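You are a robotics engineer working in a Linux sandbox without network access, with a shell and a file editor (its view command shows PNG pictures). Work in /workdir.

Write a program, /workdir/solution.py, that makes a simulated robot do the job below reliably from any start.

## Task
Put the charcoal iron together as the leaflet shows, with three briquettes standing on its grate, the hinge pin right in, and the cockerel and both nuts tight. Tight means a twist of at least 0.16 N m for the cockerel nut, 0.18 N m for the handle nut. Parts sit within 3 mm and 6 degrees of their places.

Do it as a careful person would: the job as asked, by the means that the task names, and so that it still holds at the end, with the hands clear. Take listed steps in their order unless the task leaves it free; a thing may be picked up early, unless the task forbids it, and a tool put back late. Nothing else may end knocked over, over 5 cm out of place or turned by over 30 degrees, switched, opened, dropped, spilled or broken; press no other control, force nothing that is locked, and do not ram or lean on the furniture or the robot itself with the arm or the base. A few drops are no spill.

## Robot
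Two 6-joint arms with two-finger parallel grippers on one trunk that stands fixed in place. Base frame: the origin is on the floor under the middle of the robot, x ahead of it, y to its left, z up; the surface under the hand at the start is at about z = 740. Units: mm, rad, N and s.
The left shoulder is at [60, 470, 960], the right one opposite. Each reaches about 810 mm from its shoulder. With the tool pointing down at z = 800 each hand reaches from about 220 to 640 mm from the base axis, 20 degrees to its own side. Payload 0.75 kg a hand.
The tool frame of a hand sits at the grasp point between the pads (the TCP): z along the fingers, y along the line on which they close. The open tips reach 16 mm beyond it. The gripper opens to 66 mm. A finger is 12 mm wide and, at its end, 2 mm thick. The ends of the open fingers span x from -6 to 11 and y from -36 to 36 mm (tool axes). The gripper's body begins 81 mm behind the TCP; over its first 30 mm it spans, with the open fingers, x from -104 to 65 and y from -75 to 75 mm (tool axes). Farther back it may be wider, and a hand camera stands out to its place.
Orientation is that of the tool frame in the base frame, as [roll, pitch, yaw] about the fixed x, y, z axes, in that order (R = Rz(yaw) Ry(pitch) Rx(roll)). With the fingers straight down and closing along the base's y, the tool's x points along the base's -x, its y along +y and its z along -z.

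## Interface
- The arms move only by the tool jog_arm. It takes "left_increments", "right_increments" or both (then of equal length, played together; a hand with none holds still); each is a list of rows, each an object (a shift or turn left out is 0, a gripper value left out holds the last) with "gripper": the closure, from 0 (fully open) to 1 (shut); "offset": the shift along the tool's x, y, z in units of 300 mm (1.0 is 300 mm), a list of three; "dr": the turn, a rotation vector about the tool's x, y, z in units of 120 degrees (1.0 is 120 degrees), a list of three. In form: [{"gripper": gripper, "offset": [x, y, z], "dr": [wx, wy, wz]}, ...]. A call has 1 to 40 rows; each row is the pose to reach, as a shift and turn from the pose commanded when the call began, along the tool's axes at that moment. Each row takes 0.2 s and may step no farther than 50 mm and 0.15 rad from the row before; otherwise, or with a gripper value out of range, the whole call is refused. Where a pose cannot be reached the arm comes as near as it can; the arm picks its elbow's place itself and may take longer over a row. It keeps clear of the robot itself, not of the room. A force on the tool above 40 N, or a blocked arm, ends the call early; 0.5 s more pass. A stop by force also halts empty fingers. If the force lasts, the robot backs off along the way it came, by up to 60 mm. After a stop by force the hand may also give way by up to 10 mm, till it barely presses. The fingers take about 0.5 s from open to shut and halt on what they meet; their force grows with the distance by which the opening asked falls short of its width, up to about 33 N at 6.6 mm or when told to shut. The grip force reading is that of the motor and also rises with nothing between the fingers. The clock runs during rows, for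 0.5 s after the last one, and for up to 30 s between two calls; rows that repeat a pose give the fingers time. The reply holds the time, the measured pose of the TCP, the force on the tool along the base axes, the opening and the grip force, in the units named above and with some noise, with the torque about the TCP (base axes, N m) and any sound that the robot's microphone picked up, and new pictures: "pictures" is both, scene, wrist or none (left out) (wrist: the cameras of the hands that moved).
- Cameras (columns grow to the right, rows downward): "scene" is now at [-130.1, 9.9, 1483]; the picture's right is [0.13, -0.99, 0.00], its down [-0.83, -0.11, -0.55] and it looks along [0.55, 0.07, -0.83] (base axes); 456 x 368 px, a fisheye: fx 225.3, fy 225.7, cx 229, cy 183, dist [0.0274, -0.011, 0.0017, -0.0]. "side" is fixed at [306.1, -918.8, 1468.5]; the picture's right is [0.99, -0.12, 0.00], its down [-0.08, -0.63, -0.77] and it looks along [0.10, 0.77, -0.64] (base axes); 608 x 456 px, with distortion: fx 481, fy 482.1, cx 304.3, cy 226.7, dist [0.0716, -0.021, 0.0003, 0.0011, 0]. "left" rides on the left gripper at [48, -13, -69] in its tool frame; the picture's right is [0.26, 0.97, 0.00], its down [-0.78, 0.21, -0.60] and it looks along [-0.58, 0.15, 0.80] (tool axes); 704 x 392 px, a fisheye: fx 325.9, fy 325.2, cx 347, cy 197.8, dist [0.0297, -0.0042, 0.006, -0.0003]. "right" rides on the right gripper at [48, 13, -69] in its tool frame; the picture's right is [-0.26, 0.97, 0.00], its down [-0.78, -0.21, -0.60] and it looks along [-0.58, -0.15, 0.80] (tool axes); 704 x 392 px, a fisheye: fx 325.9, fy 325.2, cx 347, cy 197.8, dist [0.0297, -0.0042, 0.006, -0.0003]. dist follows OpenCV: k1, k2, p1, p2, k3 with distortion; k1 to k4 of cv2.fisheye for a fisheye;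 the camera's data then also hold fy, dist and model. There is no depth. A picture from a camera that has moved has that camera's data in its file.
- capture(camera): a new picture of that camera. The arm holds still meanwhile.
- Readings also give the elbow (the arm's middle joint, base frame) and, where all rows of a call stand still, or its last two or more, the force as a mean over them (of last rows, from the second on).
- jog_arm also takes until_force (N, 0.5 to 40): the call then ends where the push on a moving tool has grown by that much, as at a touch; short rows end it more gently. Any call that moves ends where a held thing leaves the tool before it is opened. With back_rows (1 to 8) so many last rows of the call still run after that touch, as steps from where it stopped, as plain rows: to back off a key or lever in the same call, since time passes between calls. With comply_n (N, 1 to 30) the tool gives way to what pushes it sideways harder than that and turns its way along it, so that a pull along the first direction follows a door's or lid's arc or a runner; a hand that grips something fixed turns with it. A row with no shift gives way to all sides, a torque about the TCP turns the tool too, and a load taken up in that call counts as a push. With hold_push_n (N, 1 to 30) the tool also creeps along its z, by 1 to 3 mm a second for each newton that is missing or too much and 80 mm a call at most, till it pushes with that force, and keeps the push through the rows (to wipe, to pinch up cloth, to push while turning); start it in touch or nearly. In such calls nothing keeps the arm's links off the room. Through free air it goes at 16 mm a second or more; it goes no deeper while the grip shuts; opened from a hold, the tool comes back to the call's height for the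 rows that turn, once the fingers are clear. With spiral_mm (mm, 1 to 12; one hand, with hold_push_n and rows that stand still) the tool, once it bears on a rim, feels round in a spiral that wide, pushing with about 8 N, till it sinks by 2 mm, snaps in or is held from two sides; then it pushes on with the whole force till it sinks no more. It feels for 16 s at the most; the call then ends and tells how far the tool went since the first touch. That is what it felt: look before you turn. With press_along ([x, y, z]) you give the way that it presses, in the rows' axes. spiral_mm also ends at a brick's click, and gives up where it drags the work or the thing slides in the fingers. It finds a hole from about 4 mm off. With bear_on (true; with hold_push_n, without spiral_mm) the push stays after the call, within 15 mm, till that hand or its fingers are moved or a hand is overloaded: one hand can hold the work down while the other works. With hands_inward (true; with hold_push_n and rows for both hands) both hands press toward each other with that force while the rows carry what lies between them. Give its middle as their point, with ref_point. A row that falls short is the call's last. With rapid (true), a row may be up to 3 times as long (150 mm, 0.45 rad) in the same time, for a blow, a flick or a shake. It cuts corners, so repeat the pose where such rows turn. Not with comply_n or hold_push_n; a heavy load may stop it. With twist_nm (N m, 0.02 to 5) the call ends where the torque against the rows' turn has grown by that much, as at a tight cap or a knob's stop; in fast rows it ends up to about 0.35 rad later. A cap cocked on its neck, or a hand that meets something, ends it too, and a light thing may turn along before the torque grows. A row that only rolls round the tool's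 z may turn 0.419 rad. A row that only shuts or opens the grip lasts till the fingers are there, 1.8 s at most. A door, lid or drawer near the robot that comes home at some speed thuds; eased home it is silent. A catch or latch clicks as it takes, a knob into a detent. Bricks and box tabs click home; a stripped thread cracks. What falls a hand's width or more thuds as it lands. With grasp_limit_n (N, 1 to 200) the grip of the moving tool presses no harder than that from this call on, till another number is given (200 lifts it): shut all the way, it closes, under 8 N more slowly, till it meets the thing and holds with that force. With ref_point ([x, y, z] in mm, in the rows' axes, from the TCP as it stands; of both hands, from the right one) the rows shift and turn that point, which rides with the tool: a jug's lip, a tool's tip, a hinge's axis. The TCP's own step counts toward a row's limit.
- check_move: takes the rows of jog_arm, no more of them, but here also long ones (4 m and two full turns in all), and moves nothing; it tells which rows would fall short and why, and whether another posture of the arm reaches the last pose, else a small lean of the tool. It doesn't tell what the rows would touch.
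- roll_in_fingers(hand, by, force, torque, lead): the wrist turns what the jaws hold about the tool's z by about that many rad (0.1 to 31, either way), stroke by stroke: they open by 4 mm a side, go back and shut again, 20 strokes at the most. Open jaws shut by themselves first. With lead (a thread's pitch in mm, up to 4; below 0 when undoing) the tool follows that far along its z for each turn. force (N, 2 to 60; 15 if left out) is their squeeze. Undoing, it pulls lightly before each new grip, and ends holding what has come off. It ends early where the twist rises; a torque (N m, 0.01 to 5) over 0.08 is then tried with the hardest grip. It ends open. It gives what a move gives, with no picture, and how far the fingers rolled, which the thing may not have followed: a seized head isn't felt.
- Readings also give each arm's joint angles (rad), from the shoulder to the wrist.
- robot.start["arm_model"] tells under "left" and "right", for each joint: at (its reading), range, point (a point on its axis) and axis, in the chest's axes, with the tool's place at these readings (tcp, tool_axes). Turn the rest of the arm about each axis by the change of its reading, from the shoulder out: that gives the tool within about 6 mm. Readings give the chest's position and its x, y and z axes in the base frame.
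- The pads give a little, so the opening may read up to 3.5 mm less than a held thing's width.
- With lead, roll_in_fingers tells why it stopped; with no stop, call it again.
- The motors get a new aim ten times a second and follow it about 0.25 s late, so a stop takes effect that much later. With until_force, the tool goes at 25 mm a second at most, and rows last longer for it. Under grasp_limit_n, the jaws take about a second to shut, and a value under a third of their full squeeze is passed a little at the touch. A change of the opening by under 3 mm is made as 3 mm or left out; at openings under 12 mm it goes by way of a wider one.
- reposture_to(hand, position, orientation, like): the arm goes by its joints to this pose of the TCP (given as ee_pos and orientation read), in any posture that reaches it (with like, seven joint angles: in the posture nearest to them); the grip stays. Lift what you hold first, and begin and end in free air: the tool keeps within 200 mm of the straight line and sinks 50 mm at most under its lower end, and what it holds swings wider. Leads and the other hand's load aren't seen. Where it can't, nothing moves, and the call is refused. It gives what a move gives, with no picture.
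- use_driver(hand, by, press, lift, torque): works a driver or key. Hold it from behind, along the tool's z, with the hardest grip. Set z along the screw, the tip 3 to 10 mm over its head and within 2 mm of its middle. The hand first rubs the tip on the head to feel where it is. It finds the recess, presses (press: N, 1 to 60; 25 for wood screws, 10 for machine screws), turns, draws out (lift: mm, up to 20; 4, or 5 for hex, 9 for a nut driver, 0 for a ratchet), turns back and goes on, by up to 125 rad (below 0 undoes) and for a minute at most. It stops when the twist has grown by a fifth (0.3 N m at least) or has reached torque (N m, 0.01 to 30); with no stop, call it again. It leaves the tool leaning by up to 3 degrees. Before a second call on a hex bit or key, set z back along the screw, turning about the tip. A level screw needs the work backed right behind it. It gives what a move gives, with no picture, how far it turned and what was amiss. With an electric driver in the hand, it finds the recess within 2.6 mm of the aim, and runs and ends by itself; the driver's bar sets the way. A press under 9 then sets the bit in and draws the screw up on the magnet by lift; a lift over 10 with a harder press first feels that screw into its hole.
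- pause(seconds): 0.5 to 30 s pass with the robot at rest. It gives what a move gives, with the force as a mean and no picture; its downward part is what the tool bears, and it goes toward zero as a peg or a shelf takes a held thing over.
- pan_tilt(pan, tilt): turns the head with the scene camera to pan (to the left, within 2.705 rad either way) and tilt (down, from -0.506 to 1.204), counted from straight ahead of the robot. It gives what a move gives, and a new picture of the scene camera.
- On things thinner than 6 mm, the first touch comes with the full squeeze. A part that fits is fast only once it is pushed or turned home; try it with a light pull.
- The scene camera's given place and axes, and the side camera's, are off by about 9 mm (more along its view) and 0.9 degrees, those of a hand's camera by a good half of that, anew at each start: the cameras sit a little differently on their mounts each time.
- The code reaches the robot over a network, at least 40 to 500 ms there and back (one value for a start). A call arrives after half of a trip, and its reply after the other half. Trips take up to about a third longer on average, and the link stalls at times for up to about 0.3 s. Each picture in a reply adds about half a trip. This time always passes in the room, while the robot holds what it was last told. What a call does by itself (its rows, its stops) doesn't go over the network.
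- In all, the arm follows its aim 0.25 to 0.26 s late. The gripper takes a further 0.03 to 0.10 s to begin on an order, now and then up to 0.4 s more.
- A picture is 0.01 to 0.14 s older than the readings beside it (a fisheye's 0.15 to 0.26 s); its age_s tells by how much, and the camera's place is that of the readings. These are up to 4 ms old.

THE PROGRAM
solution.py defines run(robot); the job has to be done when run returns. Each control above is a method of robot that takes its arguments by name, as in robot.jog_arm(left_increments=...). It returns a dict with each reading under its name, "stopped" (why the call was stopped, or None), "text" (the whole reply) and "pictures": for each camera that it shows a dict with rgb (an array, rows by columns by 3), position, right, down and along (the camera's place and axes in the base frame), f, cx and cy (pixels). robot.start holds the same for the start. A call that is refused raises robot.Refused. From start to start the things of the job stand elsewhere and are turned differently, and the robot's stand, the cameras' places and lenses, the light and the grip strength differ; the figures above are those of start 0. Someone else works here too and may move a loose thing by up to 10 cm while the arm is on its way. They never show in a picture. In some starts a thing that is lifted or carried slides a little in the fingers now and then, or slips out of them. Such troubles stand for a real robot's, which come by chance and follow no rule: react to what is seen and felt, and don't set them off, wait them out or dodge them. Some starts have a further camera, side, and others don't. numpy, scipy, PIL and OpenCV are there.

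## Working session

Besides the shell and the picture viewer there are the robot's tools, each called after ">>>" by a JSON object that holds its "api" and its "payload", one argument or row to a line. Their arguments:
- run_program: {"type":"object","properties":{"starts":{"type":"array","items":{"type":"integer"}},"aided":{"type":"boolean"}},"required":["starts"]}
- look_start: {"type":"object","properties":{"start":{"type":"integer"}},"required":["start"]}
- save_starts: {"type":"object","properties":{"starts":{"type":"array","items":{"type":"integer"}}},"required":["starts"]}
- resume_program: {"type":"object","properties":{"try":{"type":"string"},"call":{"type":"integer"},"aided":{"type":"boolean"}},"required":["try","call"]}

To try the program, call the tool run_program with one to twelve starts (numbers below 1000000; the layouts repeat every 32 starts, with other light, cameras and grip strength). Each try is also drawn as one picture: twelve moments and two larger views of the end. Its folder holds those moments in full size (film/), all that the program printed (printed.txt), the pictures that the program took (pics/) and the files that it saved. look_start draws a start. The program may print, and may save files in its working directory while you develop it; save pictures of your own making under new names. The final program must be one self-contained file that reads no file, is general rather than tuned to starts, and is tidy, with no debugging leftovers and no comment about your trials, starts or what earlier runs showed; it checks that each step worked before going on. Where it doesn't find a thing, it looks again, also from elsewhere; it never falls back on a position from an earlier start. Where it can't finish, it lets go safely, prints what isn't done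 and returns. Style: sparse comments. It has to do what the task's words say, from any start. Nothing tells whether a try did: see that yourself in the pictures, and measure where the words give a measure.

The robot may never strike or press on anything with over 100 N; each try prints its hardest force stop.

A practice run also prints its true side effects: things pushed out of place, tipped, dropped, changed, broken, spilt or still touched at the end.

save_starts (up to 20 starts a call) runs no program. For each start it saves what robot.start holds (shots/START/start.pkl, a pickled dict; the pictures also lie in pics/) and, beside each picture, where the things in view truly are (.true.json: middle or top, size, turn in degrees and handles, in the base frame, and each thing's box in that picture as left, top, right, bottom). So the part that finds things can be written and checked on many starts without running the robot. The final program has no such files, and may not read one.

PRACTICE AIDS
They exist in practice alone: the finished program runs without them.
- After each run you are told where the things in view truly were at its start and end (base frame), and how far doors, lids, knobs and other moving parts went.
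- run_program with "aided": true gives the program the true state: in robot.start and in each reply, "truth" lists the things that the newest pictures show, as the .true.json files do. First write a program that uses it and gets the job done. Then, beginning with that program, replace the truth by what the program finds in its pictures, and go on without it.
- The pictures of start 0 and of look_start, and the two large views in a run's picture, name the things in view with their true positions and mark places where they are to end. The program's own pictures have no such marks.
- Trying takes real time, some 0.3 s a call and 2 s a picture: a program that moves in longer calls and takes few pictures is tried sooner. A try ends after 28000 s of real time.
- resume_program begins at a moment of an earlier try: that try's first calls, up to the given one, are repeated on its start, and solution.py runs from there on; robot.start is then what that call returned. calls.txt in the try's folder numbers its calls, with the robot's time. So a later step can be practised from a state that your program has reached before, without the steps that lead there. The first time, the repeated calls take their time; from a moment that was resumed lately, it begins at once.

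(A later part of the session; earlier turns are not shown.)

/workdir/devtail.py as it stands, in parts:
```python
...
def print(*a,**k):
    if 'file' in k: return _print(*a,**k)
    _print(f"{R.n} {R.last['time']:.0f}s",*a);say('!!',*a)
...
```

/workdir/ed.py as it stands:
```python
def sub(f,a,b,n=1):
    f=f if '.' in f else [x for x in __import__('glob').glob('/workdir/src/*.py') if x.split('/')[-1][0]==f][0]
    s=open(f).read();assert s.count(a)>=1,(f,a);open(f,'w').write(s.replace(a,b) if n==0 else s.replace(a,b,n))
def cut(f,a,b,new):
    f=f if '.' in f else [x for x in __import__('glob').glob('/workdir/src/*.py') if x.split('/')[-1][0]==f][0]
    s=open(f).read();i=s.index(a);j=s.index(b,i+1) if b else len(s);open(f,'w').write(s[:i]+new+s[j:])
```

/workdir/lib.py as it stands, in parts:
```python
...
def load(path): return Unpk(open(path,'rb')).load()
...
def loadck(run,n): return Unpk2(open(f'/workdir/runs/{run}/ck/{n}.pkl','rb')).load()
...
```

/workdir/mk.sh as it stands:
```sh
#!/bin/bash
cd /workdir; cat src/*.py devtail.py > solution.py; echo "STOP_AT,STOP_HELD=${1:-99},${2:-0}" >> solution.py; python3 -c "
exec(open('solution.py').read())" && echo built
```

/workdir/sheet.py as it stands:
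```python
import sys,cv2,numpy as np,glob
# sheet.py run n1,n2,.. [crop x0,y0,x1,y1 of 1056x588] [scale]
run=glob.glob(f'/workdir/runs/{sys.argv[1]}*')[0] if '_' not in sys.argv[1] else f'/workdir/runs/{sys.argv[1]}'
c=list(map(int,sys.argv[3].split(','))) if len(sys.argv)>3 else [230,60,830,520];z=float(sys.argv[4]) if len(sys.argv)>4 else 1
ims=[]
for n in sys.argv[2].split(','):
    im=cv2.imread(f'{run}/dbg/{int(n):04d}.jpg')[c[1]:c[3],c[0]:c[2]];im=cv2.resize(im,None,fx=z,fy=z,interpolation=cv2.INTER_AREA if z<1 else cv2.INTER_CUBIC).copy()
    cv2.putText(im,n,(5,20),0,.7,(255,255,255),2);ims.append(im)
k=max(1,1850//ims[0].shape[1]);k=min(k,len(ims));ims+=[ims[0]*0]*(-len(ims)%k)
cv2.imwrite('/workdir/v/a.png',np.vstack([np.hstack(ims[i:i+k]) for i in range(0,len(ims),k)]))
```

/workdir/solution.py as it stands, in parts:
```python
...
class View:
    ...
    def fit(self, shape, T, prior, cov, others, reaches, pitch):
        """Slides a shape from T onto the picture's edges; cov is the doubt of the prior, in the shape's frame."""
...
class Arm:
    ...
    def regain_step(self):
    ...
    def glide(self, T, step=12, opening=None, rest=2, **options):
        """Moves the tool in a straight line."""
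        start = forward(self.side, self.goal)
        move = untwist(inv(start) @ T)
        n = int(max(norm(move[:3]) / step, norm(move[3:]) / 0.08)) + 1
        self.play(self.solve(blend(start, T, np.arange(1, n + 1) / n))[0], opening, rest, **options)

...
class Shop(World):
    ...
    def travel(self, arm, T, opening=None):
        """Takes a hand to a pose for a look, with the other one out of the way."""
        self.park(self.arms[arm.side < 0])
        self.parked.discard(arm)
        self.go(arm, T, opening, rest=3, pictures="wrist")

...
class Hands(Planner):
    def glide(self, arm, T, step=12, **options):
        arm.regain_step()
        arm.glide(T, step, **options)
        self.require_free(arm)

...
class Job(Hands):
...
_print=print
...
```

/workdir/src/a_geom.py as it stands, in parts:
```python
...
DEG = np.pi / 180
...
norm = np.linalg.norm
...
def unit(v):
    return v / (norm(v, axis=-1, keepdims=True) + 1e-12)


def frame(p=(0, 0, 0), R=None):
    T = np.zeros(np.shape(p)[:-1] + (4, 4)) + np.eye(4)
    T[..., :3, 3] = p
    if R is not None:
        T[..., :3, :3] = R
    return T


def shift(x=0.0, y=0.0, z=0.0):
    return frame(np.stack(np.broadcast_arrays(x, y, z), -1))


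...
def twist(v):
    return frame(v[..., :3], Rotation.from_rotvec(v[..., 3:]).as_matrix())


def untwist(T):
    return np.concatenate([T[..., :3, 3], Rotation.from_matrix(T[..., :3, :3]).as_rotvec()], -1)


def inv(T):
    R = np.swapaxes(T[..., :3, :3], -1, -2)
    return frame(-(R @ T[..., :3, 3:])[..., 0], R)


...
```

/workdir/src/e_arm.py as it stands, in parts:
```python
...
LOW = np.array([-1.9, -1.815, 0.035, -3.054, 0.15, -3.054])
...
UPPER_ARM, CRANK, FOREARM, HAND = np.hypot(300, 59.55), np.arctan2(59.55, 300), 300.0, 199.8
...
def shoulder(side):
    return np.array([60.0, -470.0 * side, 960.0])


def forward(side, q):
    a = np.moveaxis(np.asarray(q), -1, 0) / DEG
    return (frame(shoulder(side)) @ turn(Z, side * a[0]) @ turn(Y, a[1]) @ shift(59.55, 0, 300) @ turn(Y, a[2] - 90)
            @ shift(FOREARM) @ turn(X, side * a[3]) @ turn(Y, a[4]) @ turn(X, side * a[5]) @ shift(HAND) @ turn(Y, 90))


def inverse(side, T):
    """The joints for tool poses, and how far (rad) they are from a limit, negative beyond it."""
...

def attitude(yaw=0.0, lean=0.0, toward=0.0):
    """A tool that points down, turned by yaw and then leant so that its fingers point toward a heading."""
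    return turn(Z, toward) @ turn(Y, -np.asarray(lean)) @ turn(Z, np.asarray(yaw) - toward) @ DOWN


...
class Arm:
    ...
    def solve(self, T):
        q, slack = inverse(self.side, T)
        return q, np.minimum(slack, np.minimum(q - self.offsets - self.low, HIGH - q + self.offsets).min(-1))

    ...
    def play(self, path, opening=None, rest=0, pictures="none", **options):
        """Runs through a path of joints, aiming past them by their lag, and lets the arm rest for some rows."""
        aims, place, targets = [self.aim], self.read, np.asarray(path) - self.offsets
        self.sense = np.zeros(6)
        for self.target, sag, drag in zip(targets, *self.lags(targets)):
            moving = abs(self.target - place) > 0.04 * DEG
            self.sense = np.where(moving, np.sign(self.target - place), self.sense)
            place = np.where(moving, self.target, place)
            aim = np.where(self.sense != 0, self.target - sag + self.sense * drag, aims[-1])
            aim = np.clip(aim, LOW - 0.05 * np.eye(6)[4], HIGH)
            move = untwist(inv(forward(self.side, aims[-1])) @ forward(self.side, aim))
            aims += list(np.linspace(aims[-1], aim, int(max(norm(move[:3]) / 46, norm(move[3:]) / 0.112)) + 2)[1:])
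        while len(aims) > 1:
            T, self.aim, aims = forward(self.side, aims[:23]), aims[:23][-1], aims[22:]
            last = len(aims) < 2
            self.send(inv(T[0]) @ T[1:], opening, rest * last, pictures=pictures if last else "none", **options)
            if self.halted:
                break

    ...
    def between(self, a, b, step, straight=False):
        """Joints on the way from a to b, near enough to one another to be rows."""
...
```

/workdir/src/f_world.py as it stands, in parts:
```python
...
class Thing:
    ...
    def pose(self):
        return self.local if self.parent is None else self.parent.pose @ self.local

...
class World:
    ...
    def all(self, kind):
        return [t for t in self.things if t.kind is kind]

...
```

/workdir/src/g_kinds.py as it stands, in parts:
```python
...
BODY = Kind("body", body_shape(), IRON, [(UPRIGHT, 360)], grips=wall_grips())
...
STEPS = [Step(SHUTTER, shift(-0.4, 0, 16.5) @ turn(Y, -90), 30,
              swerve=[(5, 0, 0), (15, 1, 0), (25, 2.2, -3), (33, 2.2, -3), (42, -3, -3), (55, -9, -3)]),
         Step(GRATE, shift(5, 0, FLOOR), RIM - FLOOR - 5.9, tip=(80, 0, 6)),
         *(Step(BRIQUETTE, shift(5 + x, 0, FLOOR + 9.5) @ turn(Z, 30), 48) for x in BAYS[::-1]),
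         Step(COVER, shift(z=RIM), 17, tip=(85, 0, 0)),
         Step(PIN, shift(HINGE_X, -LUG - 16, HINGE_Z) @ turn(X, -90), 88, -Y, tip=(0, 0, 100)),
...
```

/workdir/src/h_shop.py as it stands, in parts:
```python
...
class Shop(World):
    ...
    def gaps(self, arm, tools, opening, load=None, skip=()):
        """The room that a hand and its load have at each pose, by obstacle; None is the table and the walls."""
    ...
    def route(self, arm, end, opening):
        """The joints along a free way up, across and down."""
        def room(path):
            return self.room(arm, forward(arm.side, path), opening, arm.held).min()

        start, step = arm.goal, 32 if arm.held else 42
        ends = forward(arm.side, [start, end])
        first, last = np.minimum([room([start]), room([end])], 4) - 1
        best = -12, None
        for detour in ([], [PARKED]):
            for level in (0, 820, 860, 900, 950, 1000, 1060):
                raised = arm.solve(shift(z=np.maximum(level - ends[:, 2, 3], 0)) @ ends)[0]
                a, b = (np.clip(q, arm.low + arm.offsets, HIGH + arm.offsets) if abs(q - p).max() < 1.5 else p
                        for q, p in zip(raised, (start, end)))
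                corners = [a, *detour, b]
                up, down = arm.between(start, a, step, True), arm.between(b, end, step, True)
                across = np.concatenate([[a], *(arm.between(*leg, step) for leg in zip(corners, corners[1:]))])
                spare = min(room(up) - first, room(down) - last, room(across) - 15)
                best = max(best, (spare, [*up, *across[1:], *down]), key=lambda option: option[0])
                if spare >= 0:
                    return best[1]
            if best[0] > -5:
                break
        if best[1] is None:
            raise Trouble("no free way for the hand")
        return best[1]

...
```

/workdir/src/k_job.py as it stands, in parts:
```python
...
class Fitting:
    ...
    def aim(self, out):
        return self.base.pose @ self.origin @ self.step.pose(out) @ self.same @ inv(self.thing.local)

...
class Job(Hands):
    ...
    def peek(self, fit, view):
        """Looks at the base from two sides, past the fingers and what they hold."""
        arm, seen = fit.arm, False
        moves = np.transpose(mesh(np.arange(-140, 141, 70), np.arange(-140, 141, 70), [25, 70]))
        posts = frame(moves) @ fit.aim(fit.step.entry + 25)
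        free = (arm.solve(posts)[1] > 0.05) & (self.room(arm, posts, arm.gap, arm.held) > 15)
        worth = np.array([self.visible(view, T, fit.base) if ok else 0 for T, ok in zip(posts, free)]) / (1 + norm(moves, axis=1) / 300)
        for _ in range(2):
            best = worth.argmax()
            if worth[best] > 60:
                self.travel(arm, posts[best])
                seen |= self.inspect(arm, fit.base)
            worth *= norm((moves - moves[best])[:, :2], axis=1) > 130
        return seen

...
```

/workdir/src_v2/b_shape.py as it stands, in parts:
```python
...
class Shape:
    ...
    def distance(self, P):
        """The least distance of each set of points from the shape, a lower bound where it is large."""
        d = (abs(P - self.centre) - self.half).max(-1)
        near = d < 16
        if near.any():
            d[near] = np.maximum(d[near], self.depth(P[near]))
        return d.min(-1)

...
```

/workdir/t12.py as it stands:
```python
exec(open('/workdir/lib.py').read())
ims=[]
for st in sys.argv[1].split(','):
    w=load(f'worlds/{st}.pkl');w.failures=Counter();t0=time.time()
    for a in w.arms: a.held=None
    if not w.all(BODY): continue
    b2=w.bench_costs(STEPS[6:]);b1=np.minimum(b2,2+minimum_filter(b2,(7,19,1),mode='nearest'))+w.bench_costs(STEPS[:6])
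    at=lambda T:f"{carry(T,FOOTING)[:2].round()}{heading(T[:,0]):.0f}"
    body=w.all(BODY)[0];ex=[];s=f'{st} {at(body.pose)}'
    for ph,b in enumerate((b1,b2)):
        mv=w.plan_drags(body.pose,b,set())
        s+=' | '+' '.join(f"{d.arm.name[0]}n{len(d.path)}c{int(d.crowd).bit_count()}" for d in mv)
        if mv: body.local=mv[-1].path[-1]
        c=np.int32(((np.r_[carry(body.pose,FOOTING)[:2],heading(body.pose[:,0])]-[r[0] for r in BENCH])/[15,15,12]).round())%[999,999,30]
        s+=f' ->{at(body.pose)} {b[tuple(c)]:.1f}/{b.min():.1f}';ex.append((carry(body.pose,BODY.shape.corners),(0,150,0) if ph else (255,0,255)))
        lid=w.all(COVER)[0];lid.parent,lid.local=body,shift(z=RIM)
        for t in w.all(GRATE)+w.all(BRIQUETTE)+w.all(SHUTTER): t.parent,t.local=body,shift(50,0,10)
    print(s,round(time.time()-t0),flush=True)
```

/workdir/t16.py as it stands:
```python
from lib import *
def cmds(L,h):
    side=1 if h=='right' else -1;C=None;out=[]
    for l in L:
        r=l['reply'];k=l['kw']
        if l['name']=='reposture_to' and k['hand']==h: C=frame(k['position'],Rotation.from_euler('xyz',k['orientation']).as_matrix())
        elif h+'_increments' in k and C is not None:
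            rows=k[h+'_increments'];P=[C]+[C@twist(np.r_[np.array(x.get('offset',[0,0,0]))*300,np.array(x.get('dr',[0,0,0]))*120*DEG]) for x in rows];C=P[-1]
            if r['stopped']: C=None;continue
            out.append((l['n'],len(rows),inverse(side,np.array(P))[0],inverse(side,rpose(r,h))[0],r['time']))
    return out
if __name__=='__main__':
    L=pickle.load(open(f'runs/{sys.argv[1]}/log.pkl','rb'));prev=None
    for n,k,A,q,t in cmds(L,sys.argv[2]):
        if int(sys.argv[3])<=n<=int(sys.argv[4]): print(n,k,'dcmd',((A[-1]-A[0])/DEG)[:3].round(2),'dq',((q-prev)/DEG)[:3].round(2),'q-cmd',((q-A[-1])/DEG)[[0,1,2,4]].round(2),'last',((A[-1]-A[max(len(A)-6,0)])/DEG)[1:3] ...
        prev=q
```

```bash
cd /workdir; export OMP_NUM_THREADS=1; cut -c1-170 runs/019_start18/trace.txt | grep -v "^ " | sed -n 1,36p; python3 - <<'E'
from lib import *
L=pickle.load(open('runs/019_start18/log.pkl','rb'))
for l in L:
    if 376<=l['n']<=381:
        r=l['reply'];k=l['kw'];print(l['n'],l['name'],len(k.get('left_increments',[])),r['left_ee_pos'],r['left_joint angles'],r['left_elbow'],r['left_wrist_force'],r['left_ft_torque'])
E
```

```text
355 843s == CK 5 cpu0
355 843s drags [336. -23.]86 l[146.  42.]n2->[329.   3.]79c0
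358 861s look l body:0.70[ 1.2  0.1 -0.9][ 0.  -0.5  0.1]
359 864s look l body:0.64[ 0.8  0.1 -1. ][-0.2 -0.3 -0.1]
360 866s look l body:0.61[ 0.1 -0.6 -0.2][-0.3 -0.1  0.1]
362 869s reached l gap14.2 F[-4.  6.  1.] [-0.6  0.1  0.5]
363 870s close l gap4.0 F[-1.  4.  5.] w4.0
364 872s drag l gap4.0 F[  7. -16.  -6.] [3.6 6.4 0.6] [-0.5 -0.4  0.3] None
365 873s drag l gap4.0 F[  6. -16.  -8.] [7.3 9.4 0.8] [-0.3 -0.4  1.1] None
368 879s look l body:0.70[ 1.5  2.1 -0.4][ 0.1 -0.5 -0.7]
369 882s look l body:0.70[ 0.8 -0.  -0.5][-0.1 -0.3 -0.2]
369 882s dragged [325.   2.]79 hand [324.  -0.]78 plan [329.   3.]79
369 882s == CK 5 cpu8
369 882s drags [325.   2.]79
369 882s == CK 5 cpu9
369 882s plan lid[340. 270. 791.] l0@[340. 270.] l0@[326.   6.]
370 887s look l lid:0.77[-0.4 -0.3 -0.3][ 0.2 -0.1 -0.3]
371 889s look l lid:0.66[ 0.3 -0.4 -0.2][ 0.3  0.1 -0.1]
372 891s look l lid:0.62[ 0.1 -0.  -0. ][-0.   0.  -0.2]
374 894s reached l gap28.1 F[ 1. -1.  3.] [-1.   0.2 -0.2]
375 895s close l gap17.8 F[ 1. -1.  8.] w17.8
376 897s look l lid:0.62[ 0.2  0.2 -0.1][ 0.3  0.2 -0.2]
376 897s == CK 5 cpu10
376 897s plan lid[342. 270. 844.] l0@[342. 270.] l0@[326.   6.]
377 903s look l body:- lid:0.55[ 0.  -0.  -0.2][ 0.1 -0.1 -0. ]
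378 906s !! Trouble: the left arm was halted: stopped in row 11 (left hand): the force on the tool passed its limit at 40 N (the readings are from after the stop); the co
378 906s == CK 5 cpu11
378 906s plan lid[267.  -1. 996.] l4@[267.  -1.] l0@[326.   6.]
380 910s look l body:- lid:0.53[-0.1 -0.  -0.1][ 0.  -0.1  0. ]
381 913s !! Trouble: the left arm was halted: stopped in row 10 (left hand): the force on the tool passed its limit at 40 N (the readings are from after the stop); the co
381 913s == CK 5 cpu11
381 913s plan lid[285.  -1. 998.] l4@[285.  -1.] l0@[326.   6.]
383 917s look l body:- lid:0.51[-0.1  0.  -0.1][ 0.  0. -0.]
384 920s !! Trouble: the left arm was halted: stopped in row 10 (left hand): the force on the tool passed its limit at 40 N (the readings are from after the stop); the co
384 920s == CK 5 cpu12
384 920s plan lid[292.  -0. 992.] l4@[292.  -0.] l0@[325.   6.]
376 jog_arm 8 [339.3, 241.6, 816.8] [0.674, 0.316, 0.0, 2.03, 0.028, 0.813, -0.88] [176.8, 376.0, 1226.9] [0.1, -0.4, -11.0] [-0.17, -0.13, 0.05]
377 jog_arm 22 [318.4, -19.4, 887.5] [1.077, 0.813, 0.0, 0.878, 0.023, 1.468, -0.672] [182.7, 242.0, 1123.0] [-0.5, -0.6, -2.4] [0.18, 0.08, -0.01]
378 jog_arm 19 [260.4, -25.0, 967.2] [1.178, 0.782, 0.0, 0.672, 0.019, 1.777, -0.562] [157.1, 235.9, 1131.0] [-3.0, 11.4, -9.0] [-0.21, 0.08, 0.01]
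379 reposture_to 0 [261.8, -24.8, 968.9] [1.176, 0.782, 0.0, 0.665, 0.019, 1.778, -0.562] [157.1, 235.9, 1131.0] [-2.3, 6.8, -9.4] [-0.19, -0.08, 0.0]
380 jog_arm 10 [319.0, -21.1, 887.0] [1.077, 0.829, 0.0, 0.85, 0.021, 1.487, -0.668] [184.0, 240.0, 1119.0] [0.8, 0.1, -2.4] [0.23, 0.07, -0.01]
381 jog_arm 19 [278.3, -24.8, 969.5] [1.147, 0.84, 0.0, 0.557, 0.024, 1.834, -0.597] [167.9, 229.9, 1116.0] [-5.2, 13.9, -9.5] [-0.17, 0.02, 0.02]
```

View /workdir/runs/019_start18/film.png

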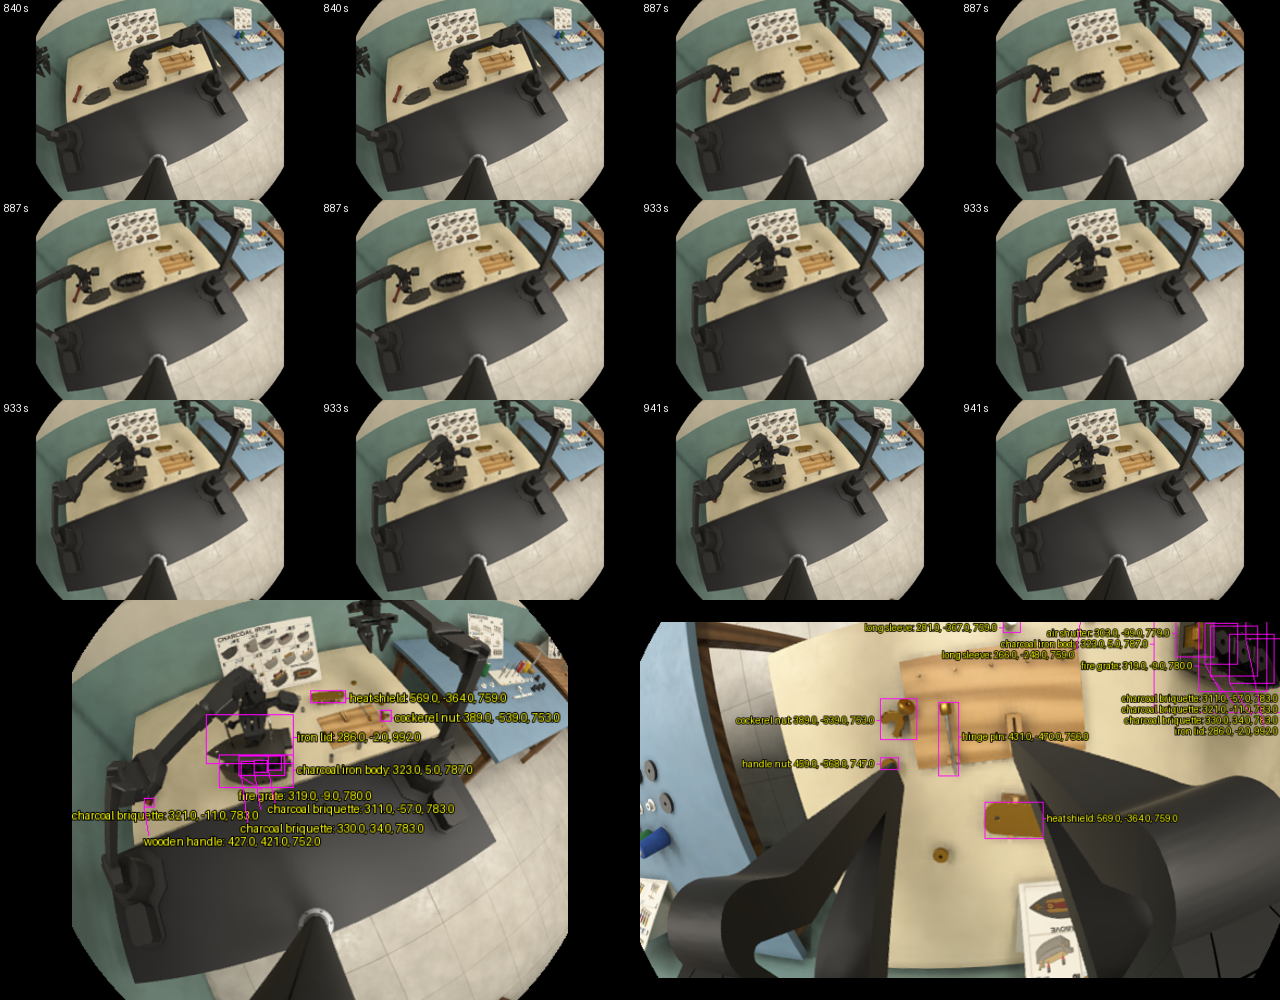

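```bash
cd /workdir; export OMP_NUM_THREADS=1; python3 - <<'E'
from lib import *
L=pickle.load(open('runs/019_start18/log.pkl','rb'));C=None
for l in L:
    k=l['kw']
    if l['n']==379: C=frame(k['position'],Rotation.from_euler('xyz',k['orientation']).as_matrix())
    if l['n'] in(380,381):
        P=np.array([C@twist(np.r_[np.array(x['offset'])*300,np.array(x['dr'])*120*DEG]) for x in k['left_increments']]);C=P[-1]
        q,s=inverse(-1,P)
        if l['n']==381:
            for T,qq,ss in zip(P,q,s): print(T[:3,3].round(),qq[[0,1,2,4]].round(2),round(ss,2))
            print(l['reply']['text'][:300])
E
```

```text
[322. -25. 933.] [1.08 0.76 0.82 1.51] 0.23
[321. -23. 952.] [1.08 0.75 0.77 1.57] 0.19
[320. -21. 977.] [1.08 0.75 0.7  1.65] 0.13
[319. -19. 983.] [1.08 0.79 0.59 1.74] 0.06
[ 318.  -18. 1002.] [1.08 0.82 0.48 1.83] 0.0
[ 317.  -16. 1015.] [1.08 0.84 0.4  1.89] -0.04
[ 303.  -19. 1031.] [1.1  0.79 0.43 1.88] -0.02
[ 285.  -23. 1032.] [1.13 0.75 0.51 1.84] 0.01
[ 261.  -26. 1032.] [1.18 0.7  0.61 1.8 ] 0.07
[ 234.  -27. 1031.] [1.23 0.64 0.72 1.75] 0.14
[ 209.  -26. 1030.] [1.27 0.58 0.82 1.71] 0.23
[ 191.  -23. 1029.] [1.3  0.54 0.89 1.67] 0.3
[ 178.  -20. 1027.] [1.32 0.51 0.94 1.65] 0.36
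[ 178.  -21. 1015.] [1.32 0.51 0.99 1.61] 0.41
[179. -23. 979.] [1.32 0.54 1.05 1.54] 0.49
[179. -23. 966.] [1.32 0.55 1.09 1.5 ] 0.53
[179. -23. 966.] [1.32 0.55 1.09 1.5 ] 0.53
[179. -23. 966.] [1.32 0.55 1.09 1.5 ] 0.53
[179. -23. 966.] [1.32 0.55 1.09 1.5 ] 0.53
time: 913.0
left_ee_pos: [278.3, -24.8, 969.5]
left_orientation: [-3.072, -0.059, 1.391]
left_wrist_force: [-5.2, 13.9, -9.5]
left_ft_torque: [-0.17, 0.02, 0.02]
left_finger_gap: 17.8
left_gripper_force: 33.4
left_joint angles: [1.147, 0.84, 0.0, 0.557, 0.024, 1.834, -0.597]
left_elbow: [167.9, 229.
```

```bash
cd /workdir; export OMP_NUM_THREADS=1; python3 - <<'E'
from lib import *
w=loadck('019_start18',376);a=w.arms[0];b=w.all(BODY)[0];st=STEPS[5]
hov=b.pose@st.pose(st.entry+25)@inv(a.held.local);post=shift(-140,0,70)@hov
q0,q1=a.solve(hov)[0],a.solve(post)[0];path=np.concatenate([[q0],a.between(q0,q1,32)]);T=forward(-1,path)
print(T[:,:3,3].round())
for k,g in w.gaps(a,T,a.gap,a.held).items():
    if g.min()<40: print(k.kind.name if isinstance(k,Thing) else k,g.round())
E
```

```text
[[319. -25. 884.]
 [308. -27. 890.]
 [293. -29. 898.]
 [273. -31. 909.]
 [249. -31. 921.]
 [225. -31. 933.]
 [205. -29. 942.]
 [190. -27. 949.]
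 [179. -25. 954.]]
grate [36. 42. 50. 60. 72. 84. 26. 33. 38.]
body [25. 31. 39. 33. 45. 57. 67. 73. 79.]
briquette [38. 45. 53. 63. 76. 88. 30. 37. 42.]
briquette [38. 44. 52. 63. 75. 87. 30. 37. 42.]
briquette [38. 44. 52. 63. 75. 87. 30. 36. 42.]
shutter [43. 49. 56. 67. 79. 91. 33. 39. 44.]
<lib.Shape object at 0x7f53a79e7cb0> [54. 43. 28. 14. 16. 14. 16. 14. 16.]
```

```bash
cd /workdir; export OMP_NUM_THREADS=1; python3 - <<'E'
from ed import *
sub('b','near = d < 16','near = d < 24')
sub('e','''            aims += list(np.linspace(aims[-1], aim, int(max(norm(move[:3]) / 46, norm(move[3:]) / 0.112)) + 2)[1:])
''','''            # Near full stretch a fast elbow reads as a great force
            haste = abs(aim - aims[-1])[2] / (0.02 + 0.14 * (aim[2] - CRANK) ** 2)
            aims += list(np.linspace(aims[-1], aim, int(max(norm(move[:3]) / 46, norm(move[3:]) / 0.112, haste)) + 2)[1:])
''')
sub('e','''def attitude(''','''def drawn_in(side, T):
    """Tool poses, shifted level toward the shoulder as far as it takes to keep the arm well bent."""
    w = T[..., :3, 3] - T[..., :3, 2] * HAND - shoulder(side)
    excess = norm(w[..., :2], axis=-1) - np.sqrt(np.maximum((UPPER_ARM + FOREARM - 18) ** 2 - w[..., 2] ** 2, 1))
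    return frame(-np.maximum(excess, 0)[..., None] * unit(w * [1, 1, 0])) @ T


def attitude(''')
sub('h','raised = arm.solve(shift(z=np.maximum(level - ends[:, 2, 3], 0)) @ ends)[0]','''lifts = np.maximum(level - ends[:, 2, 3], 0)
                raised = arm.solve(np.where(lifts[:, None, None] > 0, drawn_in(arm.side, shift(z=lifts) @ ends), ends))[0]''')
sub('k','(arm.solve(posts)[1] > 0.05)','(arm.solve(posts)[1] > 0.08)')
sub('t12.py','a.held=None','a.held=None;a.low=LOW')
E
./mk.sh 8 1; (python3 t12.py 1,2,4,5,6,8,9,12,15,18,23,27 > v/o1 2>&1 &)
```

```text
built
```

>>> {"api": "resume_program", "payload": {
  "try": "016_start18",
  "call": 355
}}

```text
start 18: the program ran to its end; ended at 936 s after 38 calls; force stops 6, the hardest at 40 N; side effects: ci lid is still touched; picture: runs/020_start18/film.png
truly, at the start (base frame, mm): charcoal iron body middle [465.0, -89.0, 787.0], turned 143.0 degrees; air shutter middle [395.0, -275.0, 754.0], turned -74.0 degrees; fire grate middle [471.0, 208.0, 768.0], turned -90.0 degrees; charcoal briquette middle [590.0, 337.0, 762.0], turned 25.0 degrees; charcoal briquette middle [672.0, 141.0, 762.0], turned -62.0 degrees; charcoal briquette middle [623.0, 72.0, 762.0], turned 22.0 degrees; iron lid middle [342.0, 212.0, 792.0], turned -88.0 degrees; hinge pin middle [431.0, -470.0, 756.0], turned -90.0 degrees; heat shield middle [569.0, -364.0, 759.0], turned -102.0 degrees; wooden handle middle [292.0, -53.0, 752.0], turned 98.0 degrees; short sleeve middle [536.0, -240.0, 750.0], turned 153.0 degrees; long sleeve middle [266.0, -248.0, 759.0], turned -112.0 degrees; short sleeve middle [609.0, -250.0, 750.0], turned -23.0 degrees; long sleeve middle [281.0, -367.0, 759.0], turned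 -60.0 degrees; cockerel nut middle [389.0, -539.0, 753.0], turned 39.0 degrees; handle nut middle [459.0, -568.0, 747.0], turned 115.0 degrees
truly, at the end (base frame, mm): charcoal iron body middle [323.0, 5.0, 787.0], turned 80.0 degrees; air shutter middle [304.0, -99.0, 779.0], turned 80.0 degrees; fire grate middle [320.0, -9.0, 780.0], turned 79.0 degrees; charcoal briquette middle [312.0, -57.0, 783.0], turned 79.0 degrees; charcoal briquette middle [321.0, -11.0, 783.0], turned -100.0 degrees; charcoal briquette middle [330.0, 35.0, 783.0], turned 20.0 degrees; iron lid middle [282.0, 11.0, 882.0], turned 81.0 degrees; hinge pin middle [431.0, -470.0, 756.0], turned -90.0 degrees; heat shield middle [569.0, -364.0, 759.0], turned -102.0 degrees; wooden handle middle [427.0, 421.0, 752.0], turned -30.0 degrees; short sleeve middle [536.0, -240.0, 750.0], turned 153.0 degrees; long sleeve middle [266.0, -248.0, 759.0], turned -112.0 degrees; short sleeve middle [609.0, -250.0, 750.0], turned -23.0 degrees; long sleeve middle [281.0, -367.0, 759.0], turned -60.0 degrees; cockerel nut middle [389.0, -539.0, 753.0], turned 39.0 degrees; handle nut middle [459.0, -568.0, 747.0], turned 115.0 degrees
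resume 019_start18/ck/355.npy 0.0
378 907s Trouble: the left arm was halted: stopped in row 6 (left hand): the force on the tool passed its limit at 40 N (the readings are from after the stop); the commanded pose is now the measured one
381 913s Trouble: the left arm was halted: stopped in row 6 (left hand): the force on the tool passed its limit at 40 N (the readings are from after the stop); the commanded pose is now the measured one
384 919s Trouble: the left arm was halted: stopped in row 6 (left hand): the force on the tool passed its limit at 40 N (the readings are from after the stop); the commanded pose is now the measured one
387 925s Trouble: the left arm was halted: stopped in row 5 (left hand): the force on the tool passed its limit at 40 N (the readings are from after the stop); the commanded pose is now the measured one
390 930s Trouble: the left arm was halted: stopped in row 5 (left hand): the force on the tool passed its limit at 40 N (the readings are from after the stop); the commanded pose is now the measured one
393 936s Trouble: the left arm was halted: stopped in row 6 (left hand): the force on the tool passed its limit at 40 N (the readings are from after the stop); the commanded pose is now the measured one
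  self.require_free(arm)
    ~~~~~~~~~~~~~~~~~^^^^^
  File "solution.py", line 1308, in require_free
    raise Trouble(f"the {arm.name} arm was halted: {arm.reply['stopped'] or 'out of reach'}")
<run_path>.Trouble: the left arm was halted: stopped in row 6 (left hand): the force on the tool passed its limit at 40 N (the readings are from after the stop); the commanded pose is now the measured one

fitted 5 calls 393 t 936.0 cpu 14
```

```bash
cd /workdir; cat v/o1; cut -c1-170 runs/020_start18/trace.txt | grep -v "^ " | sed -n '22,100p'
```

```text
1 [506.  66.]87 | ln6c1 ln5c2 ->[356.  96.]84 4.6/4.6 | ln5c1 rn5c2 ->[341. -48.]84 2.1/0.9 10
2 [578.  42.]-94 | ln14c0 ln15c2 ->[362.  88.]79 4.3/4.1 | ln8c2 ->[317. -24.]89 2.3/1.6 9
4 [533. -11.]-95 | rn16c2 rn12c2 rn1c1 ->[314.  11.]102 4.0/3.6 | rn4c1 ->[326. -48.]102 1.5/1.5 9
5 [521.  20.]-166 | ln7c0 ln14c1 ->[356.  67.]80 9.0/7.6 | ln4c1 ->[317.  21.]80 6.4/5.4 9
6 [540.  21.]-136 | rn6c0 ln16c2 ->[411. 128.]89 8.4/8.4 | ln7c1 rn2c2 ->[366.   2.]89 6.1/6.1 8
8 [392. 236.]-171 | ln7c0 ln16c0 ln4c0 ->[408. 125.]-23 11.0/10.0 | ln7c1 ln4c2 ->[359. -31.]-23 6.7/6.7 8
9 [570.  32.]-89 | ln14c1 ln14c2 ->[384. 112.]79 5.3/5.2 | ln10c3 ->[320. -23.]79 3.8/2.8 9
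12 [523.  20.]62 | ln11c2 ->[381.  80.]91 9.2/8.9 | ln3c2 rn6c3 ->[351. -43.]91 6.6/4.5 9
15 [485.  93.]140 | ln13c1 ->[337.  55.]80 5.6/5.4 |  ->[337.  55.]80 4.7/4.7 9
18 [470. -93.]143 | rn10c0 ln7c2 ->[333.  62.]87 3.0/3.0 | rn12c1 ->[ 370. -114.]87 0.5/0.1 10
23 [532. -78.]36 | rn12c0 ln10c1 ->[379.  58.]80 3.6/2.8 | ln5c1 rn6c2 ->[339. -89.]80 0.6/0.2 10
27 [619.  89.]-89 | ln8c1 ln16c2 ln7c2 ->[389. 119.]79 8.0/7.9 | ln4c1 ->[362.  65.]79 5.7/5.5 6
376 900s look l lid:0.39[-0.   0.4  0.1][-1.1 -0.3  0.2]
376 900s == CK 5 cpu11
376 900s plan lid[339. 269. 845.] l0@[339. 269.] l1@[326.   6.]
377 905s look l body:- lid:0.49[ 0.1 -0.2  0.3][0.7 0.  0.1]
378 907s !! Trouble: the left arm was halted: stopped in row 6 (left hand): the force on the tool passed its limit at 40 N (the readings are from after the stop); the com
378 907s == CK 5 cpu12
378 907s plan lid[277.   4. 889.] l4@[277.   4.] l1@[326.   6.]
380 911s look l body:- lid:-
381 913s !! Trouble: the left arm was halted: stopped in row 6 (left hand): the force on the tool passed its limit at 40 N (the readings are from after the stop); the com
381 913s == CK 5 cpu12
381 913s plan lid[277.   3. 886.] l4@[277.   3.] l1@[326.   6.]
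383 917s look l body:- lid:-
384 919s !! Trouble: the left arm was halted: stopped in row 6 (left hand): the force on the tool passed its limit at 40 N (the readings are from after the stop); the com
384 919s == CK 5 cpu13
384 919s plan lid[276.   4. 887.] l4@[276.   4.] l1@[326.   6.]
386 922s look l body:- lid:-
387 925s !! Trouble: the left arm was halted: stopped in row 5 (left hand): the force on the tool passed its limit at 40 N (the readings are from after the stop); the com
387 925s == CK 5 cpu13
387 925s plan lid[283.   6. 886.] l4@[283.   6.] l1@[326.   6.]
389 928s look l body:- lid:-
390 930s !! Trouble: the left arm was halted: stopped in row 5 (left hand): the force on the tool passed its limit at 40 N (the readings are from after the stop); the com
390 930s == CK 5 cpu14
390 930s plan lid[290.   8. 887.] l4@[290.   8.] l1@[326.   6.]
392 934s look l body:- lid:-
393 936s !! Trouble: the left arm was halted: stopped in row 6 (left hand): the force on the tool passed its limit at 40 N (the readings are from after the stop); the com
393 936s Traceback (most recent call last):
<run_path>.Trouble: the left arm was halted: stopped in row 6 (left hand): the force on the tool passed its limit at 40 N (the readings are from after the stop); the comm
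```

```bash
cd /workdir; export OMP_NUM_THREADS=1; python3 sheet.py 020_start18 376,377,380,392 0,0,1056,588 0.85; python3 - <<'E'
from lib import *
L=pickle.load(open('runs/020_start18/log.pkl','rb'));C=None
for l in L:
    k=l['kw'];r=l['reply']
    if l['n']>=376 and (l['n']<383 or l['n']>391): print(l['n'],l['name'],len(k.get('left_increments',[])),r['left_ee_pos'],np.round(r['left_joint angles'],2),r['left_wrist_force'],r['left_ft_torque'],r['left_finger_gap'])
    if l['n']==379: C=frame(k['position'],Rotation.from_euler('xyz',k['orientation']).as_matrix())
    if l['n'] in(380,381):
        P=np.array([C@twist(np.r_[np.array(x['offset'])*300,np.array(x['dr'])*120*DEG]) for x in k['left_increments']]);C=P[-1]
        q,s=inverse(-1,P)
        if l['n']==381:
            for T,qq,ss in zip(P,q,s): print(T[:3,3].round(),qq[[0,1,2,4]].round(2),round(ss,2))
E
```

```text
376 jog_arm 9 [337.8, 241.8, 816.1] [ 0.67  0.32  0.    2.03  0.04  0.82 -0.89] [1.4, -1.0, -11.9] [-0.19, -0.12, 0.06] 17.8
377 jog_arm 22 [318.6, -18.1, 884.2] [ 1.07  0.82  0.    0.87  0.04  1.48 -0.68] [0.8, -0.8, -2.7] [0.18, 0.06, 0.01] 17.8
378 jog_arm 12 [271.0, -18.9, 857.8] [ 1.15  0.81  0.    0.98  0.04  1.44 -0.59] [-3.7, 10.3, -5.5] [-0.19, -0.06, 0.06] 17.8
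379 reposture_to 0 [272.5, -19.1, 855.0] [ 1.14  0.82  0.    0.98  0.04  1.44 -0.6 ] [5.6, -11.1, -6.8] [0.23, 0.04, -0.02] 17.8
380 jog_arm 9 [322.6, -18.5, 884.1] [ 1.06  0.83  0.    0.86  0.04  1.48 -0.68] [-0.7, -0.1, -2.8] [0.23, 0.06, -0.01] 17.8
381 jog_arm 12 [270.5, -20.2, 854.8] [ 1.15  0.82  0.    0.97  0.04  1.45 -0.59] [-3.8, 11.0, -5.8] [-0.14, -0.03, 0.01] 17.8
[320. -22. 896.] [1.07 0.81 0.85 1.48] 0.26
[309. -27. 917.] [1.09 0.76 0.88 1.47] 0.29
[290. -29. 920.] [1.13 0.73 0.93 1.45] 0.34
[265. -31. 924.] [1.17 0.68 0.99 1.43] 0.41
[236. -31. 928.] [1.22 0.64 1.06 1.41] 0.49
[212. -29. 931.] [1.26 0.6  1.12 1.39] 0.57
[193. -27. 933.] [1.29 0.57 1.16 1.38] 0.61
[181. -24. 935.] [1.32 0.55 1.2  1.37] 0.58
[181. -24. 935.] [1.32 0.55 1.2  1.37] 0.58
[181. -24. 935.] [1.32 0.55 1.2  1.37] 0.58
[181. -24. 935.] [1.32 0.55 1.2  1.37] 0.58
[181. -24. 935.] [1.32 0.55 1.2  1.37] 0.58
382 reposture_to 0 [272.6, -19.4, 854.6] [ 1.15  0.83  0.    0.97  0.04  1.45 -0.59] [-1.1, 3.3, -8.1] [-0.17, -0.12, 0.01] 17.8
392 jog_arm 8 [322.7, -18.2, 884.3] [ 1.06  0.83  0.    0.87  0.03  1.47 -0.68] [0.2, -0.3, -2.3] [0.22, 0.1, 0.0] 17.8
393 jog_arm 12 [271.4, -19.2, 857.4] [ 1.15  0.82  0.    0.97  0.03  1.45 -0.59] [-3.9, 11.8, -5.7] [-0.18, -0.02, 0.02] 17.8
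```

View /workdir/v/a.png

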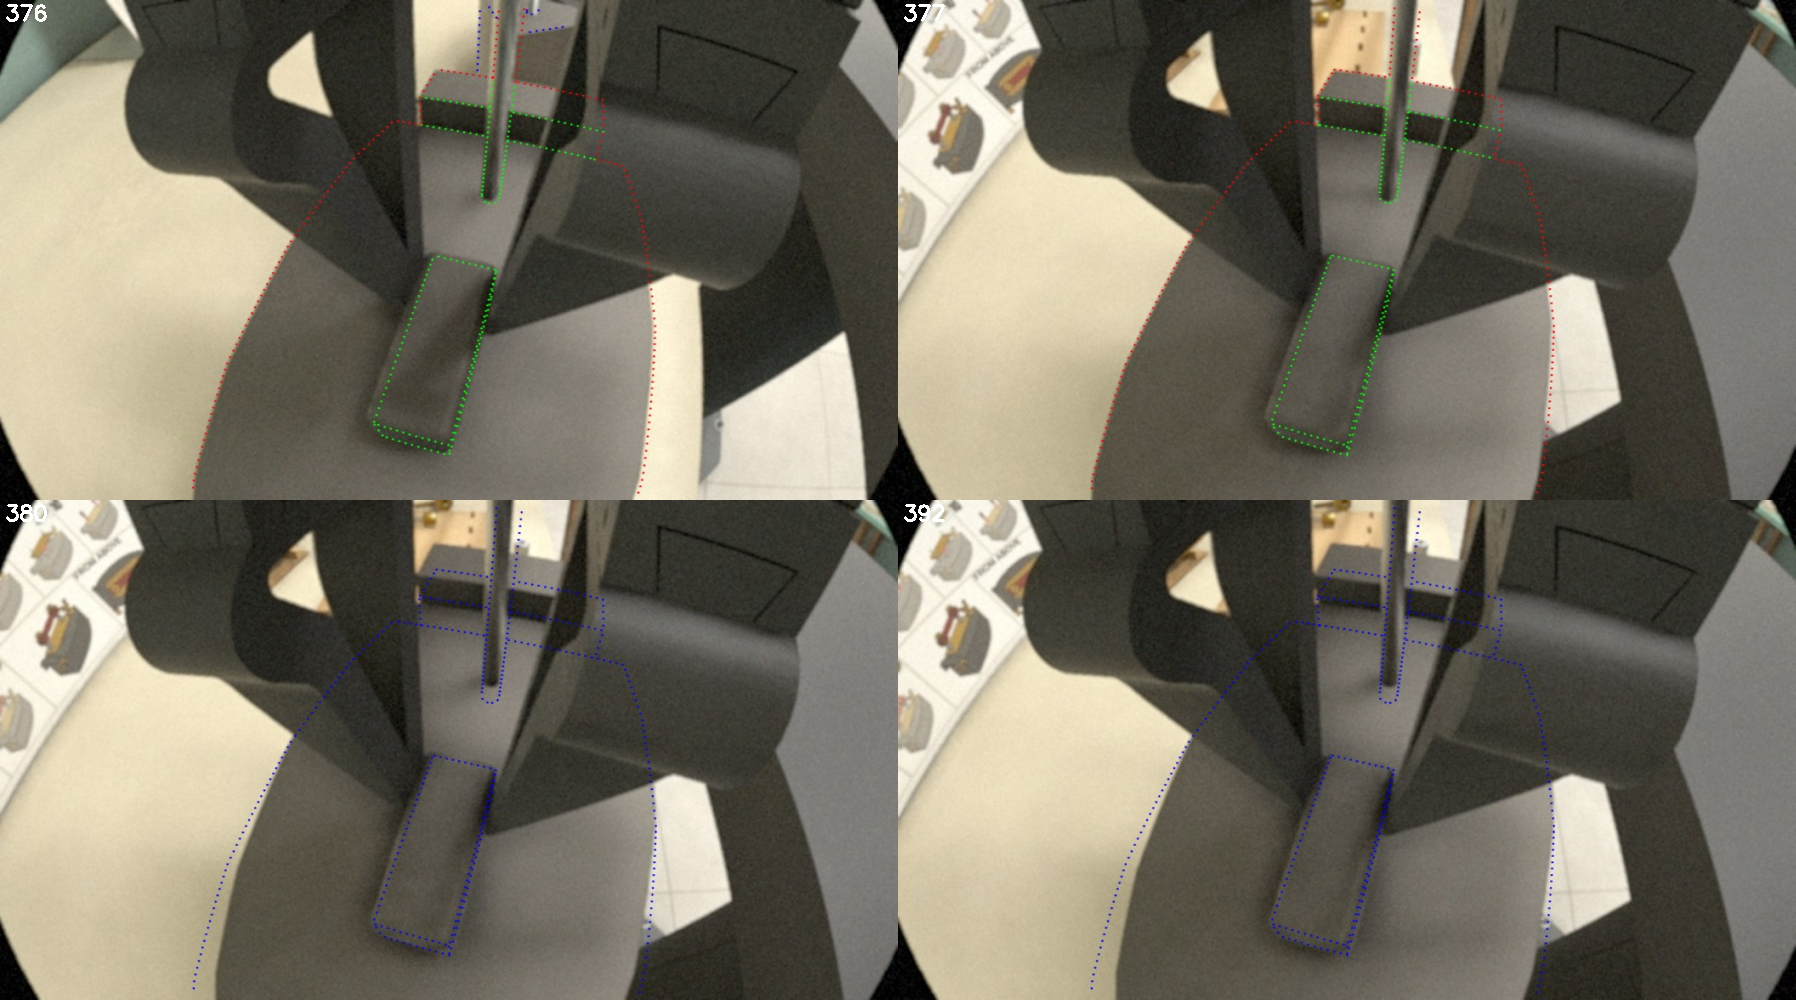

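```bash
cd /workdir; export OMP_NUM_THREADS=1; python3 - <<'E'
from t16 import *
rows=[]
for run in sorted(glob.glob('runs/01[3-8]_*')):
    L=pickle.load(open(run+'/log.pkl','rb'));by={l['n']:l for l in L}
    for h in('left','right'):
        s=1 if h=='right' else -1
        for n,k,A,q,t in cmds(L,h):
            r=by[n]['reply'];T=forward(s,q)
            if T[2,3]<850 or k<6: continue
            F=np.array(r[h+'_wrist_force']);M=np.array(r[h+'_ft_torque'])
            J=untwist(forward(s,q+1e-5*np.eye(6))@inv(T));v=(forward(s,q+1e-5*np.eye(6))[:,:3,3]-T[:3,3])/1e-5/1000;tau=v@F+J[:,3:]/1e-5@M
            rows.append((norm(F),*q,*((q-A[-1])/DEG),*tau,r[h+'_gripper_force'],r[h+'_finger_gap'],abs(A[-1]-A[-2]).max()>0,n))
D=np.array(rows);print(len(D))
for d in D[np.argsort(-D[:,0])[:12]]: print(d[0].round(),'q',d[2:4],'e',d[8:10],'tau',d[13:19],d[19:].round())
m=D[:,19]<4
for j in range(6):
    y=D[m,13+j];A=np.c_[np.ones(m.sum()),D[m,7+j]];c=np.linalg.lstsq(A,y,rcond=None)[0];print(j,c,(y-A@c).std().round(2),np.percentile(y,[2,50,98]))
E
```

```text
680
19.0 q [0.94 0.67] e [2.82 0.16] tau [-0.09  0.14 -3.09 -0.09 -3.69 -0.01] [ 24.  52.   0. 230.]
18.0 q [0.93 0.54] e [1.99 0.8 ] tau [ 2.42 -0.8  -2.74  0.09 -3.52 -0.01] [ 0. 66.  1. 34.]
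18.0 q [0.92 0.73] e [1.01 1.19] tau [ 0.44  5.25  5.66 -0.1   3.31 -0.01] [ 24.  18.   0. 356.]
17.0 q [0.92 0.75] e [2.43 1.23] tau [-0.11  1.65 -1.96 -0.19 -3.   -0.02] [ 24.  18.   0. 358.]
17.0 q [0.83 0.9 ] e [-0.1   0.06] tau [-0.77 -4.14  0.32 -0.12  1.98  0.1 ] [ 24.  54.   0. 182.]
17.0 q [0.89 0.44] e [1.97 1.52] tau [ 0.37  1.16 -1.61  0.17 -3.23 -0.01] [ 24.  52.   1. 165.]
17.0 q [0.89 0.9 ] e [2.16 0.6 ] tau [-0.58 -0.61 -3.38 -0.08 -2.72 -0.06] [  0.  66.   1. 289.]
17.0 q [0.96 0.72] e [3.1  0.02] tau [ 0.93  1.99 -1.56  0.28 -2.86  0.02] [ 25.  52.   0. 171.]
16.0 q [0.92 0.69] e [1.97 0.53] tau [ 0.58 -1.1  -3.16 -0.13 -2.87 -0.01] [  0.  66.   0. 117.]
16.0 q [0.83 0.91] e [-0.89 -0.07] tau [-0.1  -7.4  -2.41 -0.29  1.1   0.22] [ 24.  53.   0. 173.]
16.0 q [0.87 0.61] e [0.7  1.48] tau [-1.09  3.57  4.31  0.1   3.19  0.02] [ 24.  52.   1. 165.]
16.0 q [0.81 0.73] e [2.27 0.16] tau [ 0.54  0.02 -2.78  0.01 -3.3  -0.02] [ 31.  17.   1. 136.]
0 [-0.03  0.44] 0.5 [-1.3   0.02  0.95]
1 [-0.06  0.44] 0.82 [-1.52  0.35  2.02]
2 [-1.04  2.54] 1.37 [-2.87  0.35  3.22]
3 [0.   0.16] 0.15 [-0.3  -0.    0.35]
4 [0.12 0.64] 1.41 [-2.32 -0.12  2.51]
5 [0.   0.02] 0.03 [-0.06 -0.    0.07]
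```

```bash
cd /workdir; export OMP_NUM_THREADS=1; ./mk.sh 8 1; cat >> solution.py <<'E'
def _exp(self,fit):
    arm=fit.arm;A=shift(z=40)@fit.aim(42);u=unit((shoulder(-1)-A[:3,3])*[1,1,0])
    for name,d in (('x',-X),('rad',u)):
      for step in (9,13,18,24):
        self.travel(arm,A) if step==9 and name=='x' else (arm.regain_step(),arm.glide(A,10))
        q0=arm.read.round(2);h0=arm.halted
        arm.regain_step();arm.glide(frame(125*d)@A,step,rest=0)
        _print(name,step,h0,q0[1:3]*100,(arm.reply['stopped'] or '')[:18],arm.force,arm.reading[:3,3].round())
    raise Stop
Job.approach=_exp
E
```

```text
built
```

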